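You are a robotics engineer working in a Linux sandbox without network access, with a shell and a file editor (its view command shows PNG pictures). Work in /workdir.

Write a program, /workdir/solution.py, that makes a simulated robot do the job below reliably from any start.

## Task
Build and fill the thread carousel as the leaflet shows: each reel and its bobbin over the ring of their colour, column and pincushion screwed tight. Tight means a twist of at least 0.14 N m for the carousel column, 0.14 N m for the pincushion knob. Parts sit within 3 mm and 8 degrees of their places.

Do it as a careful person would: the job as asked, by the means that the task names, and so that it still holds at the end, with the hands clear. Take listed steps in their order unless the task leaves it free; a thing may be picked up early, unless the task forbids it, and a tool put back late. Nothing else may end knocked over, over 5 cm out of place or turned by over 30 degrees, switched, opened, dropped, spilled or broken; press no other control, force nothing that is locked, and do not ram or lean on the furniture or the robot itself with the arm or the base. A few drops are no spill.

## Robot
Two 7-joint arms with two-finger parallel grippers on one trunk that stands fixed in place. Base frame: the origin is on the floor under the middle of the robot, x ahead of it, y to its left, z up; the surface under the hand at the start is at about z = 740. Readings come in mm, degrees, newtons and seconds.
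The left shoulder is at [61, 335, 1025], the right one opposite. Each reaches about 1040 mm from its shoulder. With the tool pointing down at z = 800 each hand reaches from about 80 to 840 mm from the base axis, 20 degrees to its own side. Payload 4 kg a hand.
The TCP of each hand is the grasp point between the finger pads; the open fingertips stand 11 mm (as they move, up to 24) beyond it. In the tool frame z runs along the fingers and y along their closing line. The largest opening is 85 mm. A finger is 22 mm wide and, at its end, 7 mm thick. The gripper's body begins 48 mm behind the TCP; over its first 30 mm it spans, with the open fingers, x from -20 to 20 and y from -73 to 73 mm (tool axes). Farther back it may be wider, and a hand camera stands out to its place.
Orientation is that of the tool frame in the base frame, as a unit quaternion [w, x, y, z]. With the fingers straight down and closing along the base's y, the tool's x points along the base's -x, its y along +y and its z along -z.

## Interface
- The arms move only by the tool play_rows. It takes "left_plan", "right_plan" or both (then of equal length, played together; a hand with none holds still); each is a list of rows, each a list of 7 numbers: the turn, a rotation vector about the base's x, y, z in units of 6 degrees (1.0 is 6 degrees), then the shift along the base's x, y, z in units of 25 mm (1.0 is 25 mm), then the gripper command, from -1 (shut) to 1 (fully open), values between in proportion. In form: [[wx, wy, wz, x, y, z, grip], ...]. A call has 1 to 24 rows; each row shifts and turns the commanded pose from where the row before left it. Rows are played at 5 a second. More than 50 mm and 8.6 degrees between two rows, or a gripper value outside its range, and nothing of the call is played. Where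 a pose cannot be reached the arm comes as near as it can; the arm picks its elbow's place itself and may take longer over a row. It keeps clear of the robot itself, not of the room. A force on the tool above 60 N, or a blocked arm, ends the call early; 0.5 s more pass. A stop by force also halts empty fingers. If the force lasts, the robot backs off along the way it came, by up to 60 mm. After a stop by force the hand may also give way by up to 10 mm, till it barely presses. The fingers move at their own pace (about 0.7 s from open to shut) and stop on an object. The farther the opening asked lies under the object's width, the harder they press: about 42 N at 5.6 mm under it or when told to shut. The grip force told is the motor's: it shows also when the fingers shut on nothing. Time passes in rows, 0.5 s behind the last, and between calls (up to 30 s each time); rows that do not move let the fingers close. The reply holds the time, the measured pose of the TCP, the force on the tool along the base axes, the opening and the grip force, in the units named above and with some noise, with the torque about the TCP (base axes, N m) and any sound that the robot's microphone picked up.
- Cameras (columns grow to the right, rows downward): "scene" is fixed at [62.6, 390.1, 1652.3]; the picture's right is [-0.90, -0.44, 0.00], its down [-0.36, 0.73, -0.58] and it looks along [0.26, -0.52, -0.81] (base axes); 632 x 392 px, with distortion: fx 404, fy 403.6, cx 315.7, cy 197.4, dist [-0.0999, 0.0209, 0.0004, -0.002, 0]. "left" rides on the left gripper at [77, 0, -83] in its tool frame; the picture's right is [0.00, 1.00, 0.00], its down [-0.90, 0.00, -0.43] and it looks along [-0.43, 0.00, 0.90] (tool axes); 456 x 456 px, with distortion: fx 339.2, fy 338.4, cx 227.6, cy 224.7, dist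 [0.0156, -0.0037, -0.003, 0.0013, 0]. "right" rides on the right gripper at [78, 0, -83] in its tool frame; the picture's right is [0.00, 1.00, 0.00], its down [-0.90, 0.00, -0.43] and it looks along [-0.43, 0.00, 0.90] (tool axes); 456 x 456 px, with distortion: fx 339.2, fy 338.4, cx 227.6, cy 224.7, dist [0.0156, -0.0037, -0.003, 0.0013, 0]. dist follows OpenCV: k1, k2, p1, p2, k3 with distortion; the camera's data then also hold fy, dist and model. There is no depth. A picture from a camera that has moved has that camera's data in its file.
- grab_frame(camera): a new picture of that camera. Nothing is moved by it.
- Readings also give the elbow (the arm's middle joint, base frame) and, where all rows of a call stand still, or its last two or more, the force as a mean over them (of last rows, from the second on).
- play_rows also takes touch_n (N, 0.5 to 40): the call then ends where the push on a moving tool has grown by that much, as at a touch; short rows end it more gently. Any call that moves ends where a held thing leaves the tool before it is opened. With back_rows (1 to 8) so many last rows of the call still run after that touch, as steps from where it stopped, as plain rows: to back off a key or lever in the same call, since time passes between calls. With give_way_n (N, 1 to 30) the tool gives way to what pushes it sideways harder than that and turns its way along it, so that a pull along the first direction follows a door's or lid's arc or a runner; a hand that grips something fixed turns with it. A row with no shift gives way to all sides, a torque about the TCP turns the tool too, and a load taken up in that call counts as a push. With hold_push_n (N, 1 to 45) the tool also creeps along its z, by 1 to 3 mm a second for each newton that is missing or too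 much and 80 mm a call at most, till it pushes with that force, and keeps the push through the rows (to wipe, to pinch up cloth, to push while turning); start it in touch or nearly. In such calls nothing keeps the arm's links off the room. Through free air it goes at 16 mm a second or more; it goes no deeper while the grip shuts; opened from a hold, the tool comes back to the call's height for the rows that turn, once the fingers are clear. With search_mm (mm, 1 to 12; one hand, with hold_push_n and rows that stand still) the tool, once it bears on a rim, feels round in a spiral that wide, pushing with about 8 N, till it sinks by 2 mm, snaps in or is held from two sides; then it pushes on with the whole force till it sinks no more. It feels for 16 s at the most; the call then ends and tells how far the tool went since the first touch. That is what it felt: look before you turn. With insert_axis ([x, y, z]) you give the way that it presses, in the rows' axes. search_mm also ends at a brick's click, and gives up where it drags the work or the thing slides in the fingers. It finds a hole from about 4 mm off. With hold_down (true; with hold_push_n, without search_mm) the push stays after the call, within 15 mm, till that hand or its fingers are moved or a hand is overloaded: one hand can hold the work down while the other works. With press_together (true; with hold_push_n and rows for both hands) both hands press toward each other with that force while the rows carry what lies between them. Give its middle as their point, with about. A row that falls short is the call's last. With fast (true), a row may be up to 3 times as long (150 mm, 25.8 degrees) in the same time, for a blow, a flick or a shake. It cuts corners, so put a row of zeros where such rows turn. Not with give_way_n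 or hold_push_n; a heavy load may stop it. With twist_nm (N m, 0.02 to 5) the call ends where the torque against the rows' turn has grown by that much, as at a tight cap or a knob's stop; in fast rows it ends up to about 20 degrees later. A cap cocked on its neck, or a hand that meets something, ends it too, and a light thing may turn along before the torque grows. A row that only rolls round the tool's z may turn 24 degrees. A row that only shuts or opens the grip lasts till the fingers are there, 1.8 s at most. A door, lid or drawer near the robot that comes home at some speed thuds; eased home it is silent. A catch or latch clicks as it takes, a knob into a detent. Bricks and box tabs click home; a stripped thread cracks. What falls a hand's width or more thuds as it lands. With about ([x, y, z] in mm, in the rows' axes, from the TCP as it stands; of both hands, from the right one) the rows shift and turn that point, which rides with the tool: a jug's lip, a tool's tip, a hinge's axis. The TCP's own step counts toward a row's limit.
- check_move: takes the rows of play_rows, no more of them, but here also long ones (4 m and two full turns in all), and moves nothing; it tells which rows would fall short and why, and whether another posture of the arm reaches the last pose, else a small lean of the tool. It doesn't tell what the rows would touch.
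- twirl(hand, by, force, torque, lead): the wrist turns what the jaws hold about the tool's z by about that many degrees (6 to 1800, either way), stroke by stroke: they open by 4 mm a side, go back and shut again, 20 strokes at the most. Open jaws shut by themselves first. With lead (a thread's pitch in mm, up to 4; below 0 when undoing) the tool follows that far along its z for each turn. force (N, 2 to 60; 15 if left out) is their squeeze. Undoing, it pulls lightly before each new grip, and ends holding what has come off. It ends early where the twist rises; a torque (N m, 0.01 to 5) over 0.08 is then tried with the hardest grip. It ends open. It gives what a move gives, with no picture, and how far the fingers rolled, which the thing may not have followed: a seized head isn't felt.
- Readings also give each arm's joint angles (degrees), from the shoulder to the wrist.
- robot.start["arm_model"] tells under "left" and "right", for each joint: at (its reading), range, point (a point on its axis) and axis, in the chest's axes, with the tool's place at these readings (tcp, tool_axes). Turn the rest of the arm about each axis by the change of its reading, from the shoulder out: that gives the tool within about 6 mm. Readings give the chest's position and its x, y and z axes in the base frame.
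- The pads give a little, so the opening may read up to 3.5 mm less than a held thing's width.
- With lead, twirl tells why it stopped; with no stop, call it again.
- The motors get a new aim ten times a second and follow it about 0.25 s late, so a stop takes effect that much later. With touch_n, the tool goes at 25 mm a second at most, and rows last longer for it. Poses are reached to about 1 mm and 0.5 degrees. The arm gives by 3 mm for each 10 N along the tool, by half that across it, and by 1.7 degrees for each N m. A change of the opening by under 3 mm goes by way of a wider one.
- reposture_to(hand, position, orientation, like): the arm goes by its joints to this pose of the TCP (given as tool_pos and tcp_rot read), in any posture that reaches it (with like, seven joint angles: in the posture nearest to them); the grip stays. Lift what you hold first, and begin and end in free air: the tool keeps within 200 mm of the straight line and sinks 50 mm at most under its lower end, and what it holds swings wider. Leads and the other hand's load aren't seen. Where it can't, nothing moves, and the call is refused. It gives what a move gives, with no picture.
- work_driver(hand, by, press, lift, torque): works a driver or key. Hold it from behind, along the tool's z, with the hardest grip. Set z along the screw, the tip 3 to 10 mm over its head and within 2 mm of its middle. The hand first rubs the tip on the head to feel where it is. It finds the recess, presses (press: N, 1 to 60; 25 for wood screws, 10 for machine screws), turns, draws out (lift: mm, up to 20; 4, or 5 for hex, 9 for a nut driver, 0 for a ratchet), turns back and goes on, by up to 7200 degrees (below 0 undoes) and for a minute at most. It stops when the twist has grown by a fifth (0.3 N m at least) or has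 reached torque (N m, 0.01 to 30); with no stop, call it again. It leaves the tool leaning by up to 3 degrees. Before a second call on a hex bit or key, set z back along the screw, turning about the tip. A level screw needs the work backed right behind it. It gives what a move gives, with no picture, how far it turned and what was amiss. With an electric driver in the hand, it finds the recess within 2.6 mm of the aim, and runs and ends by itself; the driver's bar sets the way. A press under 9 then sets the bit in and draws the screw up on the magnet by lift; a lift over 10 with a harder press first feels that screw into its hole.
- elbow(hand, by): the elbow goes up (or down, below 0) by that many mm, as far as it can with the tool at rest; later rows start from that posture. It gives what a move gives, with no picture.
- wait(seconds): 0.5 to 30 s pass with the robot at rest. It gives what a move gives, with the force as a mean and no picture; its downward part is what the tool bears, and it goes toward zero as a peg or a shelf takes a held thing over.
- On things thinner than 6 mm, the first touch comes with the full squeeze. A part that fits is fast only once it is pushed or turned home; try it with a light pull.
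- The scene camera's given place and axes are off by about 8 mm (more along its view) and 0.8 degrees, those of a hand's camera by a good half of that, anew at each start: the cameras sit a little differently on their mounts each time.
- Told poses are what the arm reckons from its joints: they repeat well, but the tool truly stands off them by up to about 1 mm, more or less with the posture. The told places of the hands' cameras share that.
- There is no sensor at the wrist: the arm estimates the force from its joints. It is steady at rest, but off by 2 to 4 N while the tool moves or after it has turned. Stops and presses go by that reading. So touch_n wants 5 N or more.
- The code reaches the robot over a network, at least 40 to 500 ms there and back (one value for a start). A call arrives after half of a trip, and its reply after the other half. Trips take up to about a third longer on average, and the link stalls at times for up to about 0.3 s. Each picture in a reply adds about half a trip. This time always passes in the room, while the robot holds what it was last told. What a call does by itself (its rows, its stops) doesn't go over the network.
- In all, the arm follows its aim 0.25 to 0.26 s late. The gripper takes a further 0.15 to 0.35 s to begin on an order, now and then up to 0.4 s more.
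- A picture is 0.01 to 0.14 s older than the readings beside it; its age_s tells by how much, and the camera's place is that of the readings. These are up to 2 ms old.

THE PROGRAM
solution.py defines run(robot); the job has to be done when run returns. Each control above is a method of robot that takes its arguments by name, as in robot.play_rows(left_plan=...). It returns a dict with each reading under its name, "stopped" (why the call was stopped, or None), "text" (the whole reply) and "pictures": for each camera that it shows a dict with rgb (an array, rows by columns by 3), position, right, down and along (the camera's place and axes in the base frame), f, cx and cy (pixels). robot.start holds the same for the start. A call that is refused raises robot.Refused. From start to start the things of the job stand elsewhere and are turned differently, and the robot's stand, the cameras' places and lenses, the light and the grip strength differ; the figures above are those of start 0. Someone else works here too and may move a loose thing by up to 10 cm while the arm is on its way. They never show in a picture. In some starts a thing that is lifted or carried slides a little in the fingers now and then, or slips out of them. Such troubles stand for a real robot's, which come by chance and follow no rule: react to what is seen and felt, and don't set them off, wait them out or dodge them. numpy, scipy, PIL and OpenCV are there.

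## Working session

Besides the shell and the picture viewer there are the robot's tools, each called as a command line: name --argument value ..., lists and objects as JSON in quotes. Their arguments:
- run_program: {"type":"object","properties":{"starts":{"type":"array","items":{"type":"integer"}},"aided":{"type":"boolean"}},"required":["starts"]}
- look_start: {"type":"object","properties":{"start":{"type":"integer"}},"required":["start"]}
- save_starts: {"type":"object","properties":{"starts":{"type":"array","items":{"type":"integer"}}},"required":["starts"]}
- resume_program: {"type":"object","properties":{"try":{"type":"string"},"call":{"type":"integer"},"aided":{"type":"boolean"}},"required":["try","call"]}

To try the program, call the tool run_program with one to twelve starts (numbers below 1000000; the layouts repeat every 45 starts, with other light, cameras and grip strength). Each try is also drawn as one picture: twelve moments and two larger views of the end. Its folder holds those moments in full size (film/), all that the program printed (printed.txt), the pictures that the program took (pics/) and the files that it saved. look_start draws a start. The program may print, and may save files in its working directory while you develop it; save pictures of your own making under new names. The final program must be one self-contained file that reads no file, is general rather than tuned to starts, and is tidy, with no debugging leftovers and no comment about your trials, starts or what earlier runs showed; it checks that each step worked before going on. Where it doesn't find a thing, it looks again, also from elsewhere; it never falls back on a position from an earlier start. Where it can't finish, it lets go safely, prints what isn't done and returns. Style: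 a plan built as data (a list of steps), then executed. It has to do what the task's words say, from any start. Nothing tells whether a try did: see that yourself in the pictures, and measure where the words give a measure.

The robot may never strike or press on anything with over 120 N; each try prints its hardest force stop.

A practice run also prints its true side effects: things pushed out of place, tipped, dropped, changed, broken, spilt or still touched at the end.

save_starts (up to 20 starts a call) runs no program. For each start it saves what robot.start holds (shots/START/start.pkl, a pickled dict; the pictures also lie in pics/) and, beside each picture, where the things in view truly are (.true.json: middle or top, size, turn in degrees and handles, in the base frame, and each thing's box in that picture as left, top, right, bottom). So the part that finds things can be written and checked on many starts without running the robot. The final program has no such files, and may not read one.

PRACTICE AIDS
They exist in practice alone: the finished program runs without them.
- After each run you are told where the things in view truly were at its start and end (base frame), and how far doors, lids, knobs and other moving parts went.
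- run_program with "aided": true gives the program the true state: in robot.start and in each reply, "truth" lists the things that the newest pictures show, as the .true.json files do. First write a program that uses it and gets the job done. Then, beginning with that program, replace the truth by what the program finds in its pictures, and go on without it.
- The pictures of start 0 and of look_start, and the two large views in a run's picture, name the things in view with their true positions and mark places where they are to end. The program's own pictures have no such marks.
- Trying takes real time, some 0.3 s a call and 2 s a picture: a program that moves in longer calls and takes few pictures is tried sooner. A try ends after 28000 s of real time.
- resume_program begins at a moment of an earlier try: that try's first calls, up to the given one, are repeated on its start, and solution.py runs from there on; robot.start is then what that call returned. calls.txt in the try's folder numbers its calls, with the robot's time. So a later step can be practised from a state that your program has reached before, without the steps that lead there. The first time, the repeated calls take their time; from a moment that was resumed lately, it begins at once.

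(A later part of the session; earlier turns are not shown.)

```bash
cd /workdir; cat src/e_planner.py; cat tmp/dev.py | head -40
```

```text
# ---------------------------------------------------------------- ways to hold things and to get about

SPINS = np.arange(0, 360, 15.0)
LEANS = (0, 7, 14, 22, 30, 40, 50, 58, 66, 74, 90, 115, 125, 180)
BODY = np.array([[(30, -13, -114), (98, 13, -90)], [(62, -13, -90), (98, 13, -83)],
                 [(-56, -25, -118), (-31, 25, -82)], [(35, -45, -165), (80, 45, -135)]])
Hold = namedtuple("Hold", "cost lean R t")  # the tool's pose in the frame of the thing that it holds
Grasp = namedtuple("Grasp", "cost pose thing")
Transfer = namedtuple("Transfer", "cost arm pick place")


@functools.lru_cache(None)
def hand_points(gap):
    """Points on the hand and the wrist, in tool axes, and the room that each wants to spare."""
    sets = []
    for (low, high), spare in zip([*gripper_boxes(gap), *BODY], [0, 0, 1, 1, 3] * 2 + [3] + [4] * len(BODY)):
        points = grid(*(np.linspace(a, b, int((b - a) / (5 + 2.5 * spare)) + 2) for a, b in zip(low, high)))
        sets.append((points[((points == low) | (points == high)).any(1)], spare))
    angle, back = grid(np.arange(0, 360, 30), np.arange(100, 370, 18)).T
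    sets.append((np.where(back < 250, 38, 46)[:, None] * toward(angle) - back[:, None] * UP, 6))
    return np.vstack([p for p, _ in sets]), np.concatenate([np.full(len(p), spare) for p, spare in sets])


class Space:
    """The room among the things on the bench. Those in `under` may be grazed, like the table."""

    def __init__(self, bench, things, under=()):
        self.bench, self.under = bench, [*bench.mats, *under]
        self.things = [t for t in things if t not in under]
        self.middles = np.array([t.middle for t in self.things])
        self.reaches = np.array([t.size + 25 for t in self.things])

    def above_ground(self, points):
        return min(points[:, 2].min() - TABLE, *(t.distance(points).min() for t in self.under))

    def room(self, points, spare):
        least = (np.minimum(self.bench.before_leaflet(points) - 5, self.bench.over_mounds(points)) - spare).min()
        near = cdist(self.middles, points) < self.reaches[:, None]
        for i in np.flatnonzero(near.any(1)):
            least = min(least, (self.things[i].distance(points[near[i]]) - spare[near[i]]).min())
        return least

    def clear(self, poses, cloud, margin):
        placed = (cloud[0] @ R.T + pose[:3] for R, pose in zip(axes_of(poses), poses))
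        return all(self.room(points, cloud[1]) > margin and self.above_ground(points) > margin for points in placed)

    def crowding(self, pose, thing):
        """A cost for how close the hand comes to other things as it sinks onto this one."""
        width, play = thing.shape.grip[0], self.bench.play
        points, spare = hand_points(width + play)
        points = (points + (fingertips(width) - fingertips(width + play)) * UP) @ axes_of(pose).T + pose[:3]
        if self.above_ground(points) < 0.5 - min(self.bench.leeway, 24) / 12 or thing.distance(points).min() < 0.5:
            return np.inf
        room = min(self.room(points + rise * UP, spare) for rise in (0, 22, 45))
        return np.inf if room < -3 else max(8 - room, 0) ** 2 / 12 + 4 * max(1.5 - room, 0)


def space_round(bench, thing, without):
    others = bench.besides(without)
    skin = thing.skin
    beneath = skin[skin[:, 2] < skin[:, 2].min() + 1.5] - 3 * UP
    return Space(bench, others, [t for t in others if t.distance(beneath).min() < -0.7])


@functools.lru_cache(None)
def ways_to_hold(kind):
    """The ways for the pads to lie along a thing's axis, the surest first."""
    shape = SHAPES[kind]
    width, low, high = shape.grip
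    tip, stretch, found = fingertips(width), np.linspace(low, high, 60)[:, None] * UP, []
    heights = np.linspace(low + 3.7, high - 0.7, int(np.clip((high - low) / 3, 1, 7)))
    for lean in sorted({sign * lean for lean in LEANS for sign in (1, -1)} - {-180}):
        R = turn([0, lean, 0]) @ DOWN
        insets = (2.7,) if abs(wrap(lean, 180)) < 35 else (2.3, 7, 12)
        for height, inset, aside in itertools.product(heights, insets, (0, -4, 4, -7.5, 7.5)):
            t = height * UP - R @ (aside, 0, tip - inset)
            x, _, z = ((stretch - t) @ R).T
            touched = (abs(x) < 10) & (z < tip) & (z > tip - 32)
            share = touched.mean() * (high - low) / min(high - low, 24)
            if share > 0.2 and shape.bodies[0].distance(hand_points(width + 6)[0] @ R.T + t).min() > 0.5:
                cost = 6 * max(1 - share, 0) ** 2 + (x[touched].mean() / 7) ** 2 + min(abs(lean) / 18, 3) ** 2
                found.append(Hold(cost + 0.01 * (high - height), abs(lean), R, t))
    return sorted(found, key=lambda hold: hold.cost)


def shunned(arm, poses):
    """A cost for poses like those that the arm could not take."""
    return sum(15 * ((norm(poses[:, :2] - pose[:2]) < 40) & (norm(poses[:, 3:] - pose[3:]) < 20))
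               for pose in arm.refused)


def best_grasp(arm, choices, hold, spins, rise, bound):
    """The cheapest pose with this hold on one of the choices, each a thing with the space round it."""
    best = Grasp(bound, None, None)
    for thing, space in choices:
        frames = thing.R @ turn(spins[:, None] * UP)
        R, t = frames @ hold.R, thing.t + frames @ hold.t
        tips = t + R[..., 2] * fingertips(thing.shape.grip[0])
        low = tips[:, 2] - abs(R[:, 2, :2]) @ (11, thing.shape.grip[0] / 2 + 10)
        possible = (R[:, 2, 2] < (0.02 if thing.kind == "peg" else -0.26)) & (low > TABLE)
        if not possible.any():
            continue
        poses = pose_of(R[possible], t[possible], arm.hand)
        costs = np.maximum(strain(poses, arm.hand), strain(poses + rise * RISE, arm.hand)) + shunned(arm, poses)
        costs += (norm(poses[:, 3:5]) / 40) ** 2 + np.minimum(norm(poses[:, 3:] - arm.pose[3:]), 60) / 150
        for cost, pose in sorted(zip(costs, poses), key=lambda option: option[0]):
            if cost >= best.cost:
                break
            best = min(best, Grasp(cost + space.crowding(pose, thing), pose, thing), key=lambda g: g.cost)
    return best


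def best_transfer(bench, arms, thing, goals, rise, max_lean, keep_spin=False, in_place_of=None):
    """The cheapest way to take a thing and bring it to one of the goals. `arms` maps each arm to a cost."""
    ends = [thing, thing.about_middle(thing.R @ DOWN, thing.middle)] if thing.shape.reversible else [thing]
    sources = [(end, space_round(bench, end, in_place_of or thing)) for end in ends]
    targets = [(goal, space_round(bench, goal, in_place_of or thing)) for goal in goals]
    level = bearing(np.cross(UP, thing.axis) @ thing.R if thing.tilt > 4 else thing.R[0])
    steps = int(thing.shape.period // 15) if keep_spin else 1
    best = Transfer(60, None, None, None)
    for hold, arm, first in itertools.product(ways_to_hold(thing.kind), arms, range(steps)):
        left = best.cost - hold.cost - arms[arm]
        if left > 0 and hold.lean <= max_lean:
            spins = SPINS[first::steps] + level
            picks = [best_grasp(arm, [source], hold, sign * spins, 50, left) for source, sign in zip(sources, (1, -1))]
            pick = min(picks, key=lambda grasp: grasp.cost)
            if pick.thing:
                place = best_grasp(arm, targets, hold, spins if keep_spin else SPINS, rise, left - pick.cost)
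                if place.thing:
                    best = Transfer(hold.cost + arms[arm] + pick.cost + place.cost, arm, pick, place)
    return best if best.arm else None


def free_spots(bench, thing):
    """Places on flat ground, on and between the mats, with the most room round them."""
    corners = np.vstack([mat.t + grid([-110, 110], [-90, 90], [0]) @ mat.R.T for mat in bench.mats])
    spots = grid(*(np.arange(a, b, 20) for a, b in zip(corners.min(0)[:2], corners.max(0)[:2])), [TABLE + 15])
    spots = spots[[len(bench.floors(spot, thing.size + 20)) == 1 for spot in spots]]
    room = np.min([t.distance(spots) for t in bench.besides(thing)] + [TABLE - bench.mounds[cell_of(spots)]], 0)
    worth = np.where(room > thing.size + 25, np.minimum(room, 130) - 0.15 * norm(spots - (430, 0, TABLE)), -np.inf)
    chosen = []
    while len(chosen) < 7 and worth.max() > -np.inf:
        chosen.append(spots[worth.argmax()])
        worth[norm(spots - chosen[-1]) < 80] = -np.inf
    return [np.r_[spot[:2], bench.floors(spot, 1)[0]] for spot in chosen]


def viewpoint(space, arm, point, compass, distance, other_eyes):
    """A pose that aims the camera at a point, from about that side and that distance, and not as other eyes do."""
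    way = bearing(point - SHOULDERS[arm.hand])
    lean, heading, extra = grid([0, 12, 25, 38, -12, -25], SPINS + compass, [0, 35, 70]).T
    R = turn(-lean[:, None] * toward(way + 90)) @ turn(heading[:, None] * UP) @ DOWN
    eyes = point - (R @ CAMERA_AXES[:, 2]) * (distance + extra)[:, None]
    poses = pose_of(R, eyes - R @ CAMERA_PLACE, arm.hand)
    costs = strain(poses, arm.hand) + shunned(arm, poses) + abs(wrap(heading - compass)) / 25 + abs(lean) / 15
    costs += extra / 30 + 10 * (angle_between(eyes - point, UP) > 45)
    costs += sum(6 * ramp(angle_between(eyes - point, eye - point), 26, 12) for eye in other_eyes)
    for i in np.argsort(costs)[:np.isfinite(costs).sum()]:
        if all(space.clear(poses[i:i + 1], hand_points(gap), 15) for gap in (WIDE, 45, 10)):
            return poses[i]
    raise Mishap(f"the {arm.hand} camera cannot be brought over {point[:2].round()}")


def cloud_of(arm):
    """Points on the hand and on what it holds, in tool axes, and the room that each wants to spare."""
    points, spare = hand_points(round(arm.opening))
    if not arm.load:
        return points, spare
    skin = np.vstack([body.skin[0] for body in arm.load.shape.bodies]) @ arm.load.R.T + arm.load.t
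    return np.vstack([points, skin]), np.r_[spare, np.zeros(len(skin))]


def raised(pose, height, lean=1):
    return np.r_[pose[:2], height, lean * pose[3:5], pose[5]]


def route(space, arm, goal, possible):
    """The lowest possible way to a pose that has room to spare.

    It leads straight there; or up, across and down; or does so with the tool set upright for the crossing.
    """
    start, cloud = arm.pose, cloud_of(arm)
    low, high = sorted((start[2], goal[2]))
    leaning = [[raised(pose, max(z, pose[2])) for pose in (start, goal)] for z in np.arange(low, 1100, 15)]
    upright = [[start + lift * RISE, raised(start, z, 0), raised(goal, z, 0), goal + lift * RISE]
               for lift in (20, 50, 90) for z in np.arange(high, 1100, 15)]
    for crossings in (leaning, upright):
        for marks in crossings:
            if space.clear(within_reach(np.vstack([marks[0], through(marks, 15)]), arm.hand), cloud, 14):
                way = through([start, *marks, goal], 30 if arm.load else 42)
                way = np.vstack([within_reach(way, arm.hand)[:-1], goal])
                if possible(way):
                    return way
                break
    arm.refused.append(goal)
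    raise Mishap(f"there is no way for the {arm.hand} hand to {goal[:3].round()}")
import sys,glob,os,pickle,time
exec(''.join(open(f).read() for f in sorted(glob.glob('/workdir/src/[a-%s]_*.py'%os.environ.get('UPTO','z')))))
np.set_printoptions(suppress=True,linewidth=190,precision=1)
def loadrun(d):
    V=[];T={}
    for f in sorted(glob.glob(d+'/[0-9]*.pkl'),key=lambda f:int(os.path.basename(f)[:-4])):
        r=pickle.load(open(f,'rb'))
        for h,p in r['pictures'].items():
            v=View(p,r['last'][h+'_tool_pos'],r['last'][h+'_finger_gap']);v.hand=h;v.tag=r.get('tag');v.raw=p['rgb'];V.append(v)
        tr=r.get('truth',[]); tr=tr['things'] if isinstance(tr,dict) else tr
        for t in tr: T[t['name'],tuple(np.round(np.array(t['centre'])/8))]=t
    cal={}
    for h in ('right','left'):
        W=[v for v in V if v.hand==h]; cal[h]=e,w=calibrate([v for v in W if v.boxes[0,0,1]>40][:10])
        for v in W: v.mount(e); v.read_colours(w)
    return V,list(T.values()),cal
def crop(view,things,others=(),size=200,c=None,half=None):
    t=things[0]; c=view.project(t.middle if c is None else c); h=half or (t.size+6)*view.scale(t.middle); k=size/2/h
    im=cv2.warpAffine(view.rgb[:,:,::-1].astype(np.uint8),np.array([[k,0,(h-c[0])*k],[0,k,(h-c[1])*k]]),(size,size),flags=cv2.INTER_CUBIC)
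    for t,col in zip(things,[(255,0,255),(0,255,0),(255,255,0)]*9):
        for u in outline(t,view,[o for o in others if o is not t]).pixels: cv2.circle(im,tuple(np.round((u-c+h)*k).astype(int)),0 if size<250 else 1,col,-1)
    t=things[0]; cv2.putText(im,f'{t} {t.score:.2f} t{t.tilt:.0f}',(2,11),0,.38,(0,255,255)); return im
def sheet(ims,cols,f='/workdir/tmp/a.png'):
    ims=list(ims)
    while len(ims)%cols: ims.append(np.zeros_like(ims[0]))
    cv2.imwrite(f,np.vstack([np.hstack(ims[i:i+cols]) for i in range(0,len(ims),cols)]))
NAMES={'foot':'foot','washer':'washer','large tier':'large','small tier':'small','peg':'peg','reel':'cotton','bobbin':'bobbin','thimble':'thimble'}
def truth_err(t,T):
    c=[x for x in T if NAMES.get(t.kind,'?') in x['name']]
    if not c: return None
    x=min(c,key=lambda x:norm(x['centre']-t.middle)); return t.middle-x['centre'],min(x['tilt'],180-x['tilt']) if t.shape.reversible else x['tilt']
```

```bash
cd /workdir; cat > tmp/ps.py <<'EOF'
"""ps.py rundir size cols n n n ... : sheet of the program's own pictures (by pics number)"""
import sys,glob,cv2,numpy as np
d,size,cols=sys.argv[1],int(sys.argv[2]),int(sys.argv[3]); ims=[]
for n in sys.argv[4:]:
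    f=glob.glob(f'{d}/pics/{int(n):03d}_*.png')[0]
    im=cv2.resize(cv2.imread(f),(size,size),interpolation=cv2.INTER_AREA); cv2.putText(im,f.split('/')[-1][:-4],(2,14),0,.5,(0,255,255)); ims.append(im)
while len(ims)%cols: ims.append(np.zeros_like(ims[0]))
cv2.imwrite('/workdir/tmp/a.png',np.vstack([np.hstack(ims[i:i+cols]) for i in range(0,len(ims),cols)]))
EOF
python3 tmp/ps.py runs/027_start396 400 3 496 499 513 516 557 560; sed -n '440,472p' runs/027_start396/calls.txt | awk '{printf "%s:%s:%s ", $1,$2,substr($4,1,4)}'; for n in 496 499 513 516; do head -c 170 runs/027_start396/pics/${n}_right.json; echo; done
```

```text
440:885.5:play 441:885.6:grab 442:885.9:chec 443:889.4:play 444:889.5:grab 445:889.8:chec 446:893.3:play 447:893.4:grab 448:903.7:play 449:906.0:repo 450:906.2:chec 451:910.2:play 452:912.4:play 453:912.5:grab 454:914.1:chec 455:914.9:play 456:915.0:grab 457:927.2:play 458:928.2:play 459:929.7:play 460:931.1:play 461:932.0:play 462:933.2:play 463:934.9:play 464:938.3:play 465:939.3:repo 466:939.5:chec 467:943.3:play 468:946.1:play 469:946.3:grab 470:946.6:chec 471:951.9:play 472:952.0:grab {"position": [406.1, 56.3, 984.6], "right": [0.9383, -0.3458, -0.0011], "down": [-0.3125, -0.8492, 0.4257], "along": [-0.1481, -0.3991, -0.9048], "f": 339.2, "cx": 227.6,
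{"position": [399.9, 66.2, 973.9], "right": [0.9663, -0.2575, -0.0012], "down": [-0.2324, -0.8741, 0.4267], "along": [-0.1108, -0.4119, -0.9044], "f": 339.2, "cx": 227.6,
{"position": [451.4, -93.1, 1002.6], "right": [-0.399, -0.896, -0.195], "down": [-0.8809, 0.3154, 0.353], "along": [-0.2547, 0.3127, -0.915], "f": 339.2, "cx": 227.6, "cy
{"position": [331.9, 96.3, 998.9], "right": [0.9027, 0.4302, 0.0014], "down": [0.3872, -0.8139, 0.4332], "along": [0.1875, -0.3905, -0.9013], "f": 339.2, "cx": 227.6, "cy
```

View /workdir/tmp/a.png

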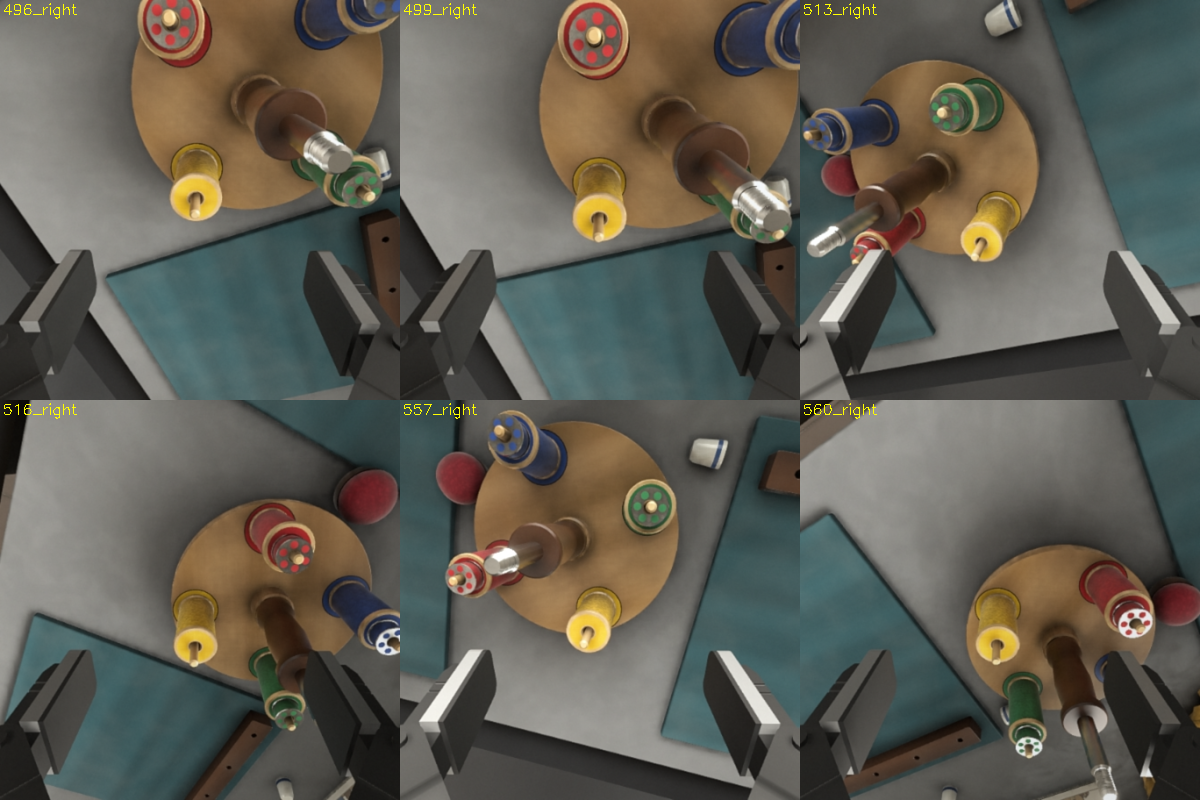

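```bash
cd /workdir; python3 tmp/ps.py runs/027_start396 456 3 483 487 490; for n in 483 487 490; do head -c 170 runs/027_start396/pics/${n}_left.json; echo; done; ls runs/027_start396/pics | grep png | head -24 | tr '\n' ' '; sed -n '425,440p' runs/027_start396/calls.txt | awk '{printf "%s:%s:%s ", $1,$2,substr($4,1,4)}'; grep -n COLOURS src/a_shapes.py | head -2
```

```text
{"position": [345.4, -49.0, 1070.2], "right": [-0.641, 0.7675, 0.0025], "down": [0.6934, 0.5777, 0.4306], "along": [0.3291, 0.2778, -0.9026], "f": 339.2, "cx": 227.6, "cy
{"position": [516.7, -50.0, 1070.3], "right": [-0.6475, -0.7621, 0.0034], "down": [-0.6871, 0.5855, 0.4302], "along": [-0.3299, 0.2761, -0.9028], "f": 339.2, "cx": 227.6,
{"position": [486.3, 118.2, 1069.9], "right": [0.8649, -0.5018, -0.0056], "down": [-0.4508, -0.7818, 0.4308], "along": [-0.2206, -0.3701, -0.9025], "f": 339.2, "cx": 227.
000_left.png 000_right.png 000_scene.png 006_right.png 008_right.png 011_right.png 013_right.png 015_right.png 018_right.png 021_right.png 023_right.png 027_left.png 029_left.png 032_left.png 034_left.png 036_left.png 039_left.png 041_left.png 044_left.png 049_right.png 053_right.png 063_right.png 066_right.png 072_right.png 425:853.6:play 426:853.8:grab 427:854.1:chec 428:856.3:play 429:856.5:grab 430:862.2:play 431:864.6:play 432:867.3:play 433:869.0:play 434:870.2:play 435:870.4:grab 436:875.9:play 437:877.7:repo 438:877.9:chec 439:883.1:play 440:885.5:play 15:COLOURS = ("green", "blue", "red", "yellow")  # the rings, anticlockwise from above
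186:    for k, colour in enumerate(COLOURS):
```

View /workdir/tmp/a.png

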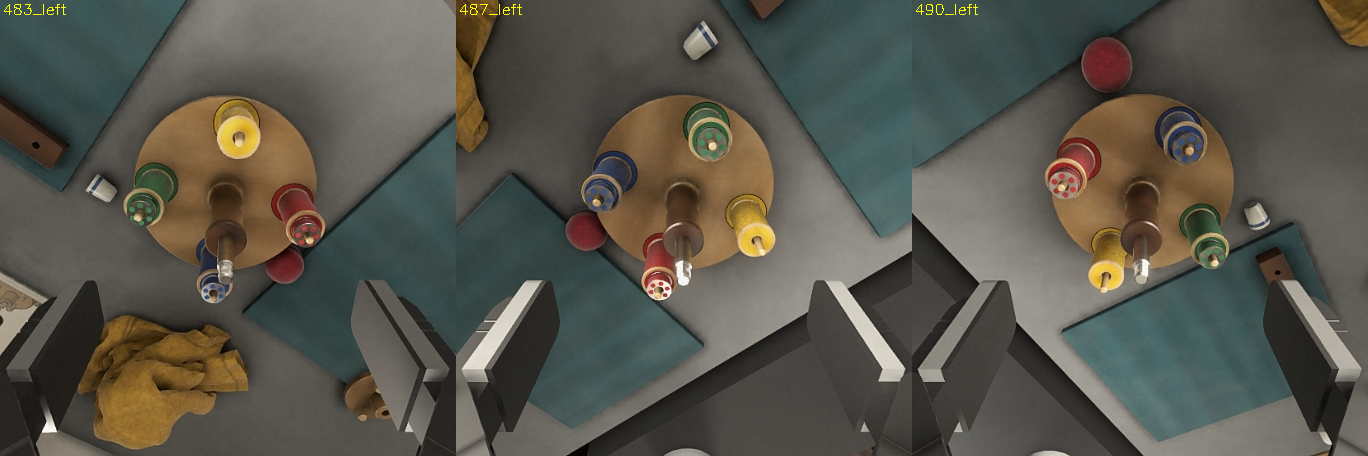

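```bash
cd /workdir; python3 tmp/ps.py runs/027_start396 420 3 456 460 468 471 477; for n in 456 460 468 471 477; do head -c 170 runs/027_start396/pics/${n}_right.json; echo; done; sed -n '408,436p' runs/027_start396/calls.txt | awk '{printf "%s:%s:%s ", $1,$2,substr($4,1,4)}'
```

```text
{"position": [411.6, -96.7, 900.6], "right": [0.941, -0.3384, 0.0049], "down": [-0.3074, -0.8487, 0.4304], "along": [-0.1415, -0.4065, -0.9027], "f": 339.2, "cx": 227.6, 
{"position": [426.8, -96.1, 889.0], "right": [0.8656, -0.5009, -0.0031], "down": [-0.4512, -0.7825, 0.429], "along": [-0.2173, -0.3699, -0.9033], "f": 339.2, "cx": 227.6,
{"position": [455.6, -3.6, 1000.8], "right": [0.085, -0.9964, 0.0002], "down": [-0.8975, -0.0765, 0.4343], "along": [-0.4327, -0.0371, -0.9008], "f": 339.2, "cx": 227.6, 
{"position": [416.9, 54.9, 1001.3], "right": [0.8685, -0.4957, -0.0027], "down": [-0.4464, -0.7844, 0.4305], "along": [-0.2155, -0.3727, -0.9026], "f": 339.2, "cx": 227.6
{"position": [422.3, 63.3, 973.4], "right": [0.8672, -0.4979, -0.009], "down": [-0.4421, -0.7781, 0.4461], "along": [-0.2291, -0.3829, -0.8949], "f": 339.2, "cx": 227.6, 
408:828.2:play 409:828.4:grab 410:833.7:play 411:834.9:repo 412:835.0:chec 413:838.5:play 414:840.9:play 415:841.0:grab 416:841.8:chec 417:842.9:play 418:843.0:grab 419:845.8:play 420:846.9:play 421:848.3:play 422:849.6:play 423:851.2:play 424:851.4:chec 425:853.6:play 426:853.8:grab 427:854.1:chec 428:856.3:play 429:856.5:grab 430:862.2:play 431:864.6:play 432:867.3:play 433:869.0:play 434:870.2:play 435:870.4:grab 436:875.9:play 
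```

View /workdir/tmp/a.png

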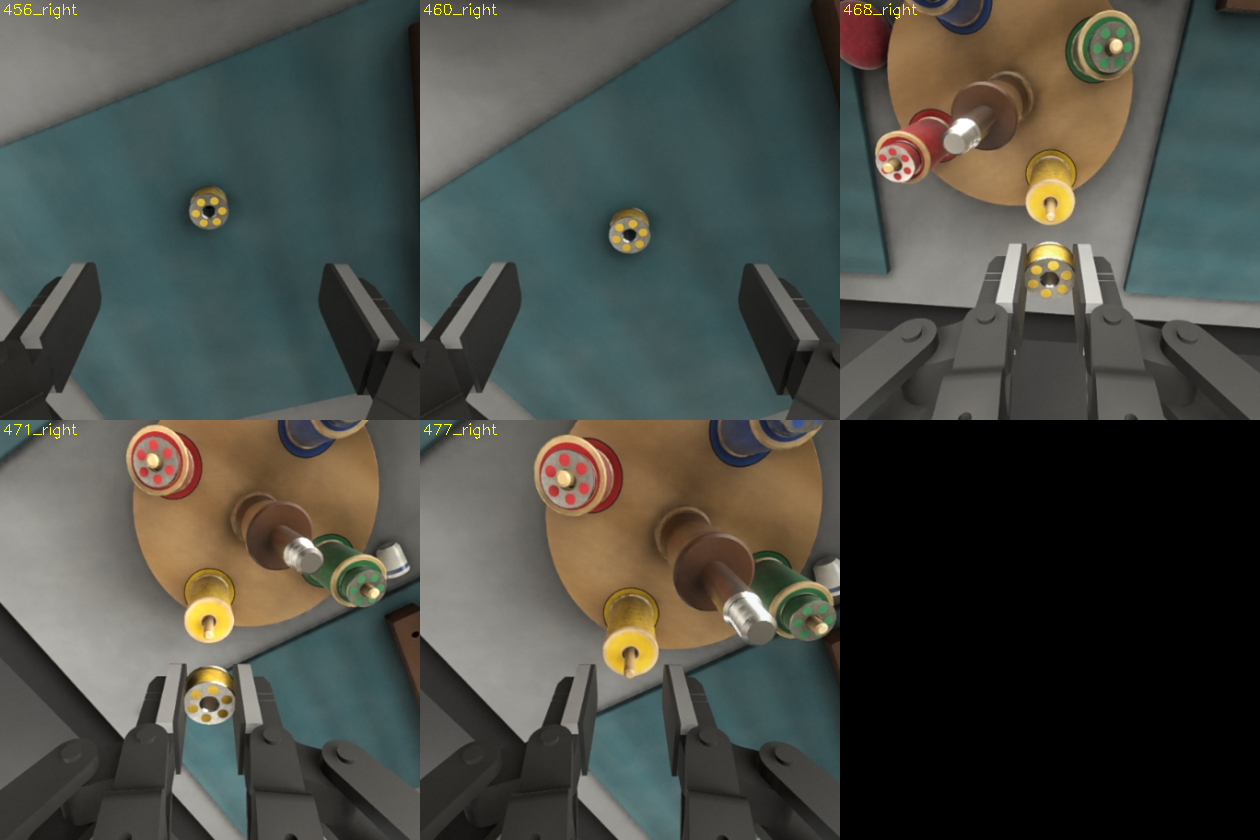

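```bash
cd /workdir; cat src/b_vision.py | sed -n '1,330p'
```

```text
# ---------------------------------------------------------------- pictures

CAMERA_PLACE = np.array([77.2, 0, -83.2])
CAMERA_AXES = np.array([[0, 1, 0], [-0.9028, 0, -0.43], [-0.43, 0, 0.9028]]).T
DEPTHS = np.r_[1:6:1.0, 6:30:2.5, 30:110:6]
ON_LEVEL = (5, 5, 0.02, 0.05, 0.05, 10)  # the slack of a thing that rests on flat ground
ON_AXLE = (4, 4, 0.2, 0.1, 0.1, 5)
FREE = (5, 5, 5, 8, 8, 8)
MARKERS = ("reel", "thimble")  # what shows how a tier is turned
Outline = namedtuple("Outline", "points pixels normals share")


def sample(image, pixels):
    flat = pixels.reshape(-1, 2).astype(np.float32)
    rows = np.zeros((len(flat) // 512 + 1, 512, 2), np.float32)
    rows.reshape(-1, 2)[:len(flat)] = flat
    values = cv2.remap(image, rows, None, cv2.INTER_LINEAR)
    return values.reshape(-1, *image.shape[2:])[:len(flat)].reshape(*pixels.shape[:-1], *image.shape[2:])


class View:
    """A hand camera's picture, with what is needed to compare shapes with it."""

    def __init__(self, picture, tcp, gap):
        self.rgb = np.asarray(picture["rgb"], np.uint8)
        self.focal = np.array([picture["f"], picture["fy"]])
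        self.centre = np.array([picture["cx"], picture["cy"]])
        self.lens = np.asarray(picture["dist"], float)
        u, _, v = np.linalg.svd(np.stack([picture["right"], picture["down"], picture["along"]], 1))
        self.tool_R, self.tool_t = u @ v @ CAMERA_AXES.T, np.asarray(tcp, float)
        self.mount(np.zeros(6))
        self.boxes = gripper_boxes(gap) + [[-1.2], [1.2]]
        dx, dy = (cv2.Scharr(self.rgb, cv2.CV_32F, a, 1 - a) / 32 for a in (1, 0))
        xx, yy, xy = (dx * dx).sum(2), (dy * dy).sum(2), (dx * dy).sum(2)
        floor = 12 + 0.003 * cv2.blur(np.float32(self.rgb.max(2)), (9, 9)) ** 2
        self.grain = cv2.GaussianBlur(np.dstack([xx - yy, 2 * xy]) / (xx + yy + floor)[..., None], (0, 0), 0.8)
        self.paints, self.load = {}, None

    def mount(self, error):
        """Put the camera where it is on its mount: `error` is a shift and a turn in its own axes."""
        axes = self.tool_R @ CAMERA_AXES
        self.R, self.eye = axes @ turn(error[3:]), self.tool_t + self.tool_R @ CAMERA_PLACE + axes @ error[:3]

    def from_tool(self):
        """This view, with the tool's frame as its world."""
        view = copy.copy(self)
        view.R, view.eye = self.tool_R.T @ self.R, (self.eye - self.tool_t) @ self.tool_R
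        view.tool_R, view.tool_t, view.load = np.eye(3), np.zeros(3), None
        return view

    def read_colours(self, white):
        raw = np.float32(self.rgb)
        glare = ramp(raw[..., 1], 220, 245)
        rgb = np.float32(raw / (white + glare[..., None] * (1 - white)))
        hue, sat, _ = cv2.split(cv2.cvtColor(cv2.GaussianBlur(rgb, (0, 0), 0.6), cv2.COLOR_RGB2HSV))
        least = rgb.min(2).clip(0, 255).astype(np.uint8)
        strokes = (np.ones((1, 51)), np.ones((51, 1)), np.eye(37), np.eye(37)[::-1])
        streaks = np.max([cv2.morphologyEx(least, cv2.MORPH_OPEN, k.astype(np.uint8)) for k in strokes], 0)

        def hued(low, high, fade, full):
            off = abs(wrap(hue - (low + high) / 2)) - (high - low) / 2
            return ramp(off, fade, 0) * ramp(sat / (1 - 0.55 * glare), 0.12, full)

        grey = ramp(sat, 0.32, 0.2)
        paints = dict(red=hued(-12, 6, 8, 0.42), yellow=hued(42, 55 + 10 * glare, 7, 0.48),
                      green=hued(100, 155, 18, 0.25), blue=hued(215, 240, 14, 0.3), teal=hued(172, 202, 14, 0.22),
                      wood=hued(27, 39 + 15 * glare, 8, 0.27) * ramp(sat, 0.75, 0.6),
                      brown=hued(8, 24, 10, 0.25) * ramp(sat, 0.75, 0.6),
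                      white=grey * ramp(least / (cv2.medianBlur(least, 91) + 6.0), 1.05, 1.35),
                      speck=grey * ramp(least / (streaks + 6.0), 1.03, 1.4))
        paints["pale"] = np.maximum(paints["wood"], ramp(raw[..., 0], 235, 248) * ramp(least, 170, 200))
        paints["bare"] = np.maximum(ramp(sat, 0.27, 0.15), paints["teal"])
        self.paints = {name: np.uint8(255 * image + 0.5) for name, image in paints.items()}

    def likeness(self, paint, pixels):
        """How much these pixels look like a paint, from 0 to 1."""
        return sample(self.paints[paint], pixels) / np.float32(255)

    def project(self, points):
        q = (points - self.eye) @ self.R
        depth = np.maximum(q[..., 2], 1)
        x, y = np.clip(q[..., 0] / depth, -1.5, 1.5), np.clip(q[..., 1] / depth, -1.5, 1.5)
        k1, k2, p1, p2, k3 = self.lens
        r2 = x * x + y * y
        bulge = 1 + r2 * (k1 + r2 * (k2 + r2 * k3))
        return np.stack([x * bulge + 2 * p1 * x * y + p2 * (r2 + 2 * x * x),
                         y * bulge + p1 * (r2 + 2 * y * y) + 2 * p2 * x * y], -1) * self.focal + self.centre

    def across(self, points, along):
        """Pixels of points on an edge, and the edge's normals in the picture."""
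        pixels = self.project(points)
        return pixels, unit(self.project(points + 0.01 * along) - pixels)[:, ::-1] * [-1, 1]

    def scale(self, point):
        return self.focal[0] / max((point - self.eye) @ self.R[:, 2], 30)

    def shows(self, points, others=()):
        """Which points are in the frame, and hidden neither by the fingers nor by other things."""
        pixels = self.project(points)
        u, v = pixels.T
        shown = (u > 3) & (v > 3) & (u < self.rgb.shape[1] - 4) & (v < self.rgb.shape[0] - 4)
        rays = points - self.eye
        low = np.flatnonzero(shown & (v > self.centre[1] - 10))
        if len(low):
            slopes = 1 / (rays[low] @ self.tool_R + 1e-9).T[:, None]
            a, b = (self.boxes - (self.eye - self.tool_t) @ self.tool_R).transpose(1, 2, 0)[..., None] * slopes
            enter, leave = np.minimum(a, b).max(0), np.maximum(a, b).min(0)
            shown[low] = ~((enter < leave) & (enter < 1) & (leave > 0)).any(0)
        others = [*others, self.load] if self.load else others
        return shown & self.sees_past(points, others) if others else shown

    def sees_past(self, points, others):
        rays = points - self.eye
        shown = np.ones(len(points), bool)
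        length, rays = norm(rays), unit(rays)
        for other in others:
            passing = rays @ (other.middle - self.eye)
            chord = other.size ** 2 - norm(other.middle - self.eye) ** 2 + passing ** 2
            near = np.flatnonzero(shown & (chord > 0) & (passing - other.size < length - 1))
            if len(near):
                reach = passing[near, None] + np.sqrt(chord[near, None]) * np.linspace(-1, 1, int(other.size / 2) + 8)
                reach = np.minimum(np.maximum(reach, 0), length[near, None] - 1.5)
                shown[near] = other.distance(self.eye + rays[near, None] * reach[..., None]).min(1) > -0.3
        return shown

    def steps(self, pixels, normals, reach):
        """The colour gradient along each normal, and the offsets at which it is taken."""
        offsets = np.arange(-reach - 1.5, reach + 1.51, 0.25)
        lines = pixels[:, None] + offsets[:, None] * normals[:, None]
        side = (normals[:, ::-1] * [0.8, -0.8])[:, None]
        profile = sample(np.float32(self.rgb), np.stack([lines - side, lines, lines + side])).mean(0)
        return norm(profile[:, 6:] - profile[:, :-6]) / 1.5, offsets[3:-3]


def nearest_edge(gradient, offsets, reach):
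    """For each row of gradients, the offset and the height of its best peak."""
    inner = gradient[:, 1:-1]
    peaks = inner * (inner >= gradient[:, 2:]) * (inner >= gradient[:, :-2]) * (abs(offsets[1:-1]) <= reach)
    best = (peaks * np.exp(-0.5 * (offsets[1:-1] / reach) ** 2)).argmax(1)
    height = peaks[np.arange(len(best)), best]
    weight = np.maximum(gradient - 0.7 * height[:, None], 0) * (abs(offsets - offsets[best + 1, None]) < 1.2)
    return weight @ offsets / (weight.sum(1) + 1e-9), height


def solve(misfit, x, stiffness, softness, rounds=3):
    """Robust Gauss-Newton: shrink the weighted misfits, while `stiffness` holds x toward zero."""
    for _ in range(rounds):
        r, weight = misfit(x)
        slope = np.stack([misfit(x + d)[0] - r for d in np.eye(len(x)) * 0.01], 1) / 0.01
        weighted = slope.T * weight / (1 + (r / softness) ** 2)
        x = x - np.linalg.solve(weighted @ slope + stiffness, weighted @ r + stiffness @ x)
    return x


def agreement(grain, pixels, normals):
    """How well the edges at these pixels run square to the normals, summed."""
    wanted = np.c_[normals[:, 0] ** 2 - normals[:, 1] ** 2, 2 * normals[:, 0] * normals[:, 1]]
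    return (sample(grain, pixels) * wanted).sum((-1, -2))


def calibrate(views):
    """A camera's error on its mount, from the edges of the open finger pads, and its white."""
    lines = [((11, 49.25, -1), (11, 49.25, -24.5), 14), ((11, 44.16, 6), (11, 44.16, -24.5), 16),
             ((-11, 42.65, 5), (-11, 42.65, -20.5), 14), ((6, 42.65, 11), (-6, 42.65, 11), 8),
             ((11, 44.7, 7.65), (11, 48.2, 7.65), 4), ((11, 44.9, -26.5), (11, 48.5, -26.5), 5),
             ((10, 44.16, -26.5), (6.5, 44.16, -26.5), 3)]
    points = np.vstack([np.linspace(a, b, n) * [1, side, 1] for side in (1, -1) for a, b, n in lines])
    along = np.vstack([np.tile(np.subtract(b, a), (n, 1)) * [1, side, 1] for side in (1, -1) for a, b, n in lines])
    first = views[0]

    def pads(error):
        first.mount(error)
        return first.across(points @ first.tool_R.T + first.tool_t, along @ first.tool_R.T)

    grain = cv2.GaussianBlur(np.mean([view.grain for view in views], 0), (0, 0), 0.6)
    shifts = grid(np.arange(-51, 52, 1.5), np.arange(-51, 52, 1.5))[:, None]
    trials = []
    for x, z in grid([-7, 0, 7], np.arange(-15, 16, 1.5)):
        pixels, normals = pads(np.array([x, 0, z, 0, 0, 0]))
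        scores = agreement(grain, pixels[::2] + shifts, normals[::2])
        trials.append((scores.max(), pixels + shifts[scores.argmax()]))
    goal = max(trials, key=lambda trial: trial[0])[1]
    error = solve(lambda x: ((pads(x)[0] - goal).ravel(), 1), np.zeros(6), np.diag([0, 0, 0, 900, 900, 900]), 50)
    for reach, held in ((4, 9), (3, 9), (2, 1), (2, 0.3)):
        pixels, normals = pads(error)
        steps = [view.steps(pixels, normals, reach) for view in views]
        gradient = np.mean([g / np.maximum(g.max(1, keepdims=True), 12) for g, _ in steps], 0)
        offset, height = nearest_edge(gradient, steps[0][1], reach)
        goal = pixels + offset[:, None] * normals
        error = solve(lambda x: (((pads(x)[0] - goal) * normals).sum(1), height ** 2), error,
                      np.diag([0, 0, 0, held, held, held]), 0.2 * reach)
    colours = np.vstack([view.rgb[:230:4, ::4].reshape(-1, 3) for view in views])
    colours = colours[(colours.max(1) > 35) & (colours.max(1) < 245)]
    white = np.mean([view.rgb[390:430, np.r_[:30, -30:0]].mean((0, 1)) for view in views], 0)
    for limit in (0.2, 0.12, 0.08):
        balanced = colours / white
        greys = colours[np.ptp(balanced, axis=1) < limit * balanced.max(1)]
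        white = np.median(greys / greys.mean(1, keepdims=True), 0)
    return error, white


# ---------------------------------------------------------------- matching shapes with pictures

def unhidden(thing, points, view, others):
    """Which of a thing's own points (in its frame) the view can see."""
    rays = unit((view.eye - thing.t) @ thing.R - points)
    depths = DEPTHS[DEPTHS < 2 * thing.size]
    solid = thing.shape.bodies if thing.kind == "small tier" else thing.shape.bodies[:1]
    free = np.all([body.distance(points[:, None] + rays[:, None] * depths[:, None]).min(1) > -0.3
                   for body in solid], 0)
    shown = free.copy()
    shown[free] = view.shows(points[free] @ thing.R.T + thing.t, others)
    return shown, shown.sum() / max(free.sum(), 1)


def outline(thing, view, others, plain=False):
    eye = (view.eye - thing.t) @ thing.R
    spacing = max(2.5 / view.scale(thing.middle), thing.size / 18)
    edges = [body.edges(eye, spacing) for body in thing.shape.bodies[:1 if plain else None]]
    points, along = (np.vstack(column) for column in zip(*edges))
    shown, share = unhidden(thing, points, view, others)
    pixels, normals = view.across(points[shown] @ thing.R.T + thing.t, along[shown] @ thing.R.T)
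    return Outline(points[shown], pixels, normals, share)


def evidence(thing, view, others, moves, plain):
    """How well the view bears the thing out, after each of these moves; and how much of it shows."""
    line = outline(thing, view, others, plain)
    if len(line.points) < 8:
        return np.zeros(len(moves)), 0
    shifts = (view.project(thing.middle + moves) - view.project(thing.middle))[:, None]
    edges = agreement(view.grain, line.pixels + shifts, line.normals) / len(line.points)
    points, normals, paints = (np.concatenate(column) for column in
                               zip(*(body.skin for body in thing.shape.bodies[:1 if plain else None])))
    weight = (normals * unit((view.eye - thing.t) @ thing.R - points)).sum(1)
    facing = np.flatnonzero(weight > 0)
    facing = facing[unhidden(thing, points[facing], view, others)[0]]
    pixels, paints, weight = view.project(points[facing] @ thing.R.T + thing.t), paints[facing], weight[facing]
    inside, total = 0, 1e-6
    for paint in set(paints) - {None, "steel"}:
        these = paints == paint
        alike = view.likeness(thing.colour if paint in ("own", "face") else paint, pixels[these] + shifts)
        found = alike @ weight[these] / weight[these].sum()
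        worth = np.sqrt(weight[these].sum())
        inside, total = inside + worth * (np.minimum(3 * found, 1) if paint == "face" else found), total + worth
    hull = cv2.convexHull(line.pixels.astype(np.float32))[:, 0]
    rim = hull + unit(hull - hull.mean(0)) * 4
    spill = view.likeness(thing.colour or thing.shape.paint, rim + shifts).mean(1)
    a, b, c = (1.4, 0.3, 0.1) if thing.kind == "peg" else (1, 0.5, 0.3)  # a peg is often seen against wood
    return a * edges + b * inside / total - c * spill * line.share ** 4, line.share


def best_move(thing, views, others, moves, plain=False):
    """The thing after the move that suits the views best, with its score."""
    scores, shares = zip(*(evidence(thing, view, others, moves, plain) for view in views))
    total = np.dot(shares, scores) / (sum(shares) + 0.15)
    return thing.at(thing.R, thing.t + moves[total.argmax()], total.max())


def score(thing, views, others):
    return best_move(thing, views, others, np.zeros((1, 3))).score


def best_of(things):
    return max(things, key=lambda thing: thing.score)


def ranked(things):
    return sorted(things, key=lambda thing: -thing.score)


def level_moves(span, step):
    ticks = np.arange(-(span // step), span // step + 1) * step
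    return grid(ticks, ticks, [0])


def refine(thing, views, others, slack, prior=None, axes=np.eye(3), reaches=(3, 2, 1.5)):
    """Fit the pose to the edges. `slack` tells how far it may shift along and turn about `axes`."""
    prior = prior or thing
    stiffness = np.diag(1 / np.square(slack, dtype=float))
    x = np.r_[(thing.middle - prior.middle) @ axes, turn_of(thing.R @ prior.R.T) @ axes]

    def posed(x):
        return prior.about_middle(turn(axes @ x[3:]) @ prior.R, prior.middle + axes @ x[:3])

    for reach in reaches:
        found = []
        for view in views:
            line = outline(posed(x), view, others)
            if len(line.points) >= 8:
                offset, height = nearest_edge(*view.steps(line.pixels, line.normals, reach), reach)
                weight = height ** 2 / (height ** 2 + 36) * min(1, 60 / len(height)) * 2
                found.append((view, line, line.pixels + offset[:, None] * line.normals, weight))

        def misfit(x):
            trial = posed(x)
            return (np.concatenate([((view.project(line.points @ trial.R.T + trial.t) - goal) * line.normals).sum(1)
                                    for view, line, goal, _ in found]), np.concatenate([f[3] for f in found]))

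        if found:
            x = solve(misfit, x, stiffness, 0.4 * reach, 2)
    return best_move(posed(x), views, others, np.zeros((1, 3)))


def best_spin(thing, views, others):
    """Turn a thing about its axis till its rings, dots or studs match.

    The steps go evenly into a quarter turn, so that among rings of one shape the colours decide.
    """
    period, step = thing.shape.period, 90 / np.ceil(thing.shape.radius / 3 + 4)
    if not period:
        return thing
    return best_of(best_move(thing.at(thing.R @ turn(a * UP), thing.t), views, others, level_moves(1, 1))
                   for a in wrap(np.arange(0, period, step), period))


def best_views(views, point, others, count):
    """The views that show most of the space round a point, the nearest first."""
    probes = point + grid([-14, 0, 14], [-14, 0, 14], [8])
    worth = [view.shows(probes, others).mean() * view.scale(point) for view in views]
    return [views[i] for i in np.argsort(worth)[::-1][:count] if worth[i] > 0]


def track(thing, views, others, span, slack):
    """The pose of a thing that is known but for a small shift on the level."""
    pixel = 1 / max(view.scale(thing.middle) for view in views)
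    return refine(best_move(thing, views, others, level_moves(span, max(pixel, span / 12))), views, others, slack)
```

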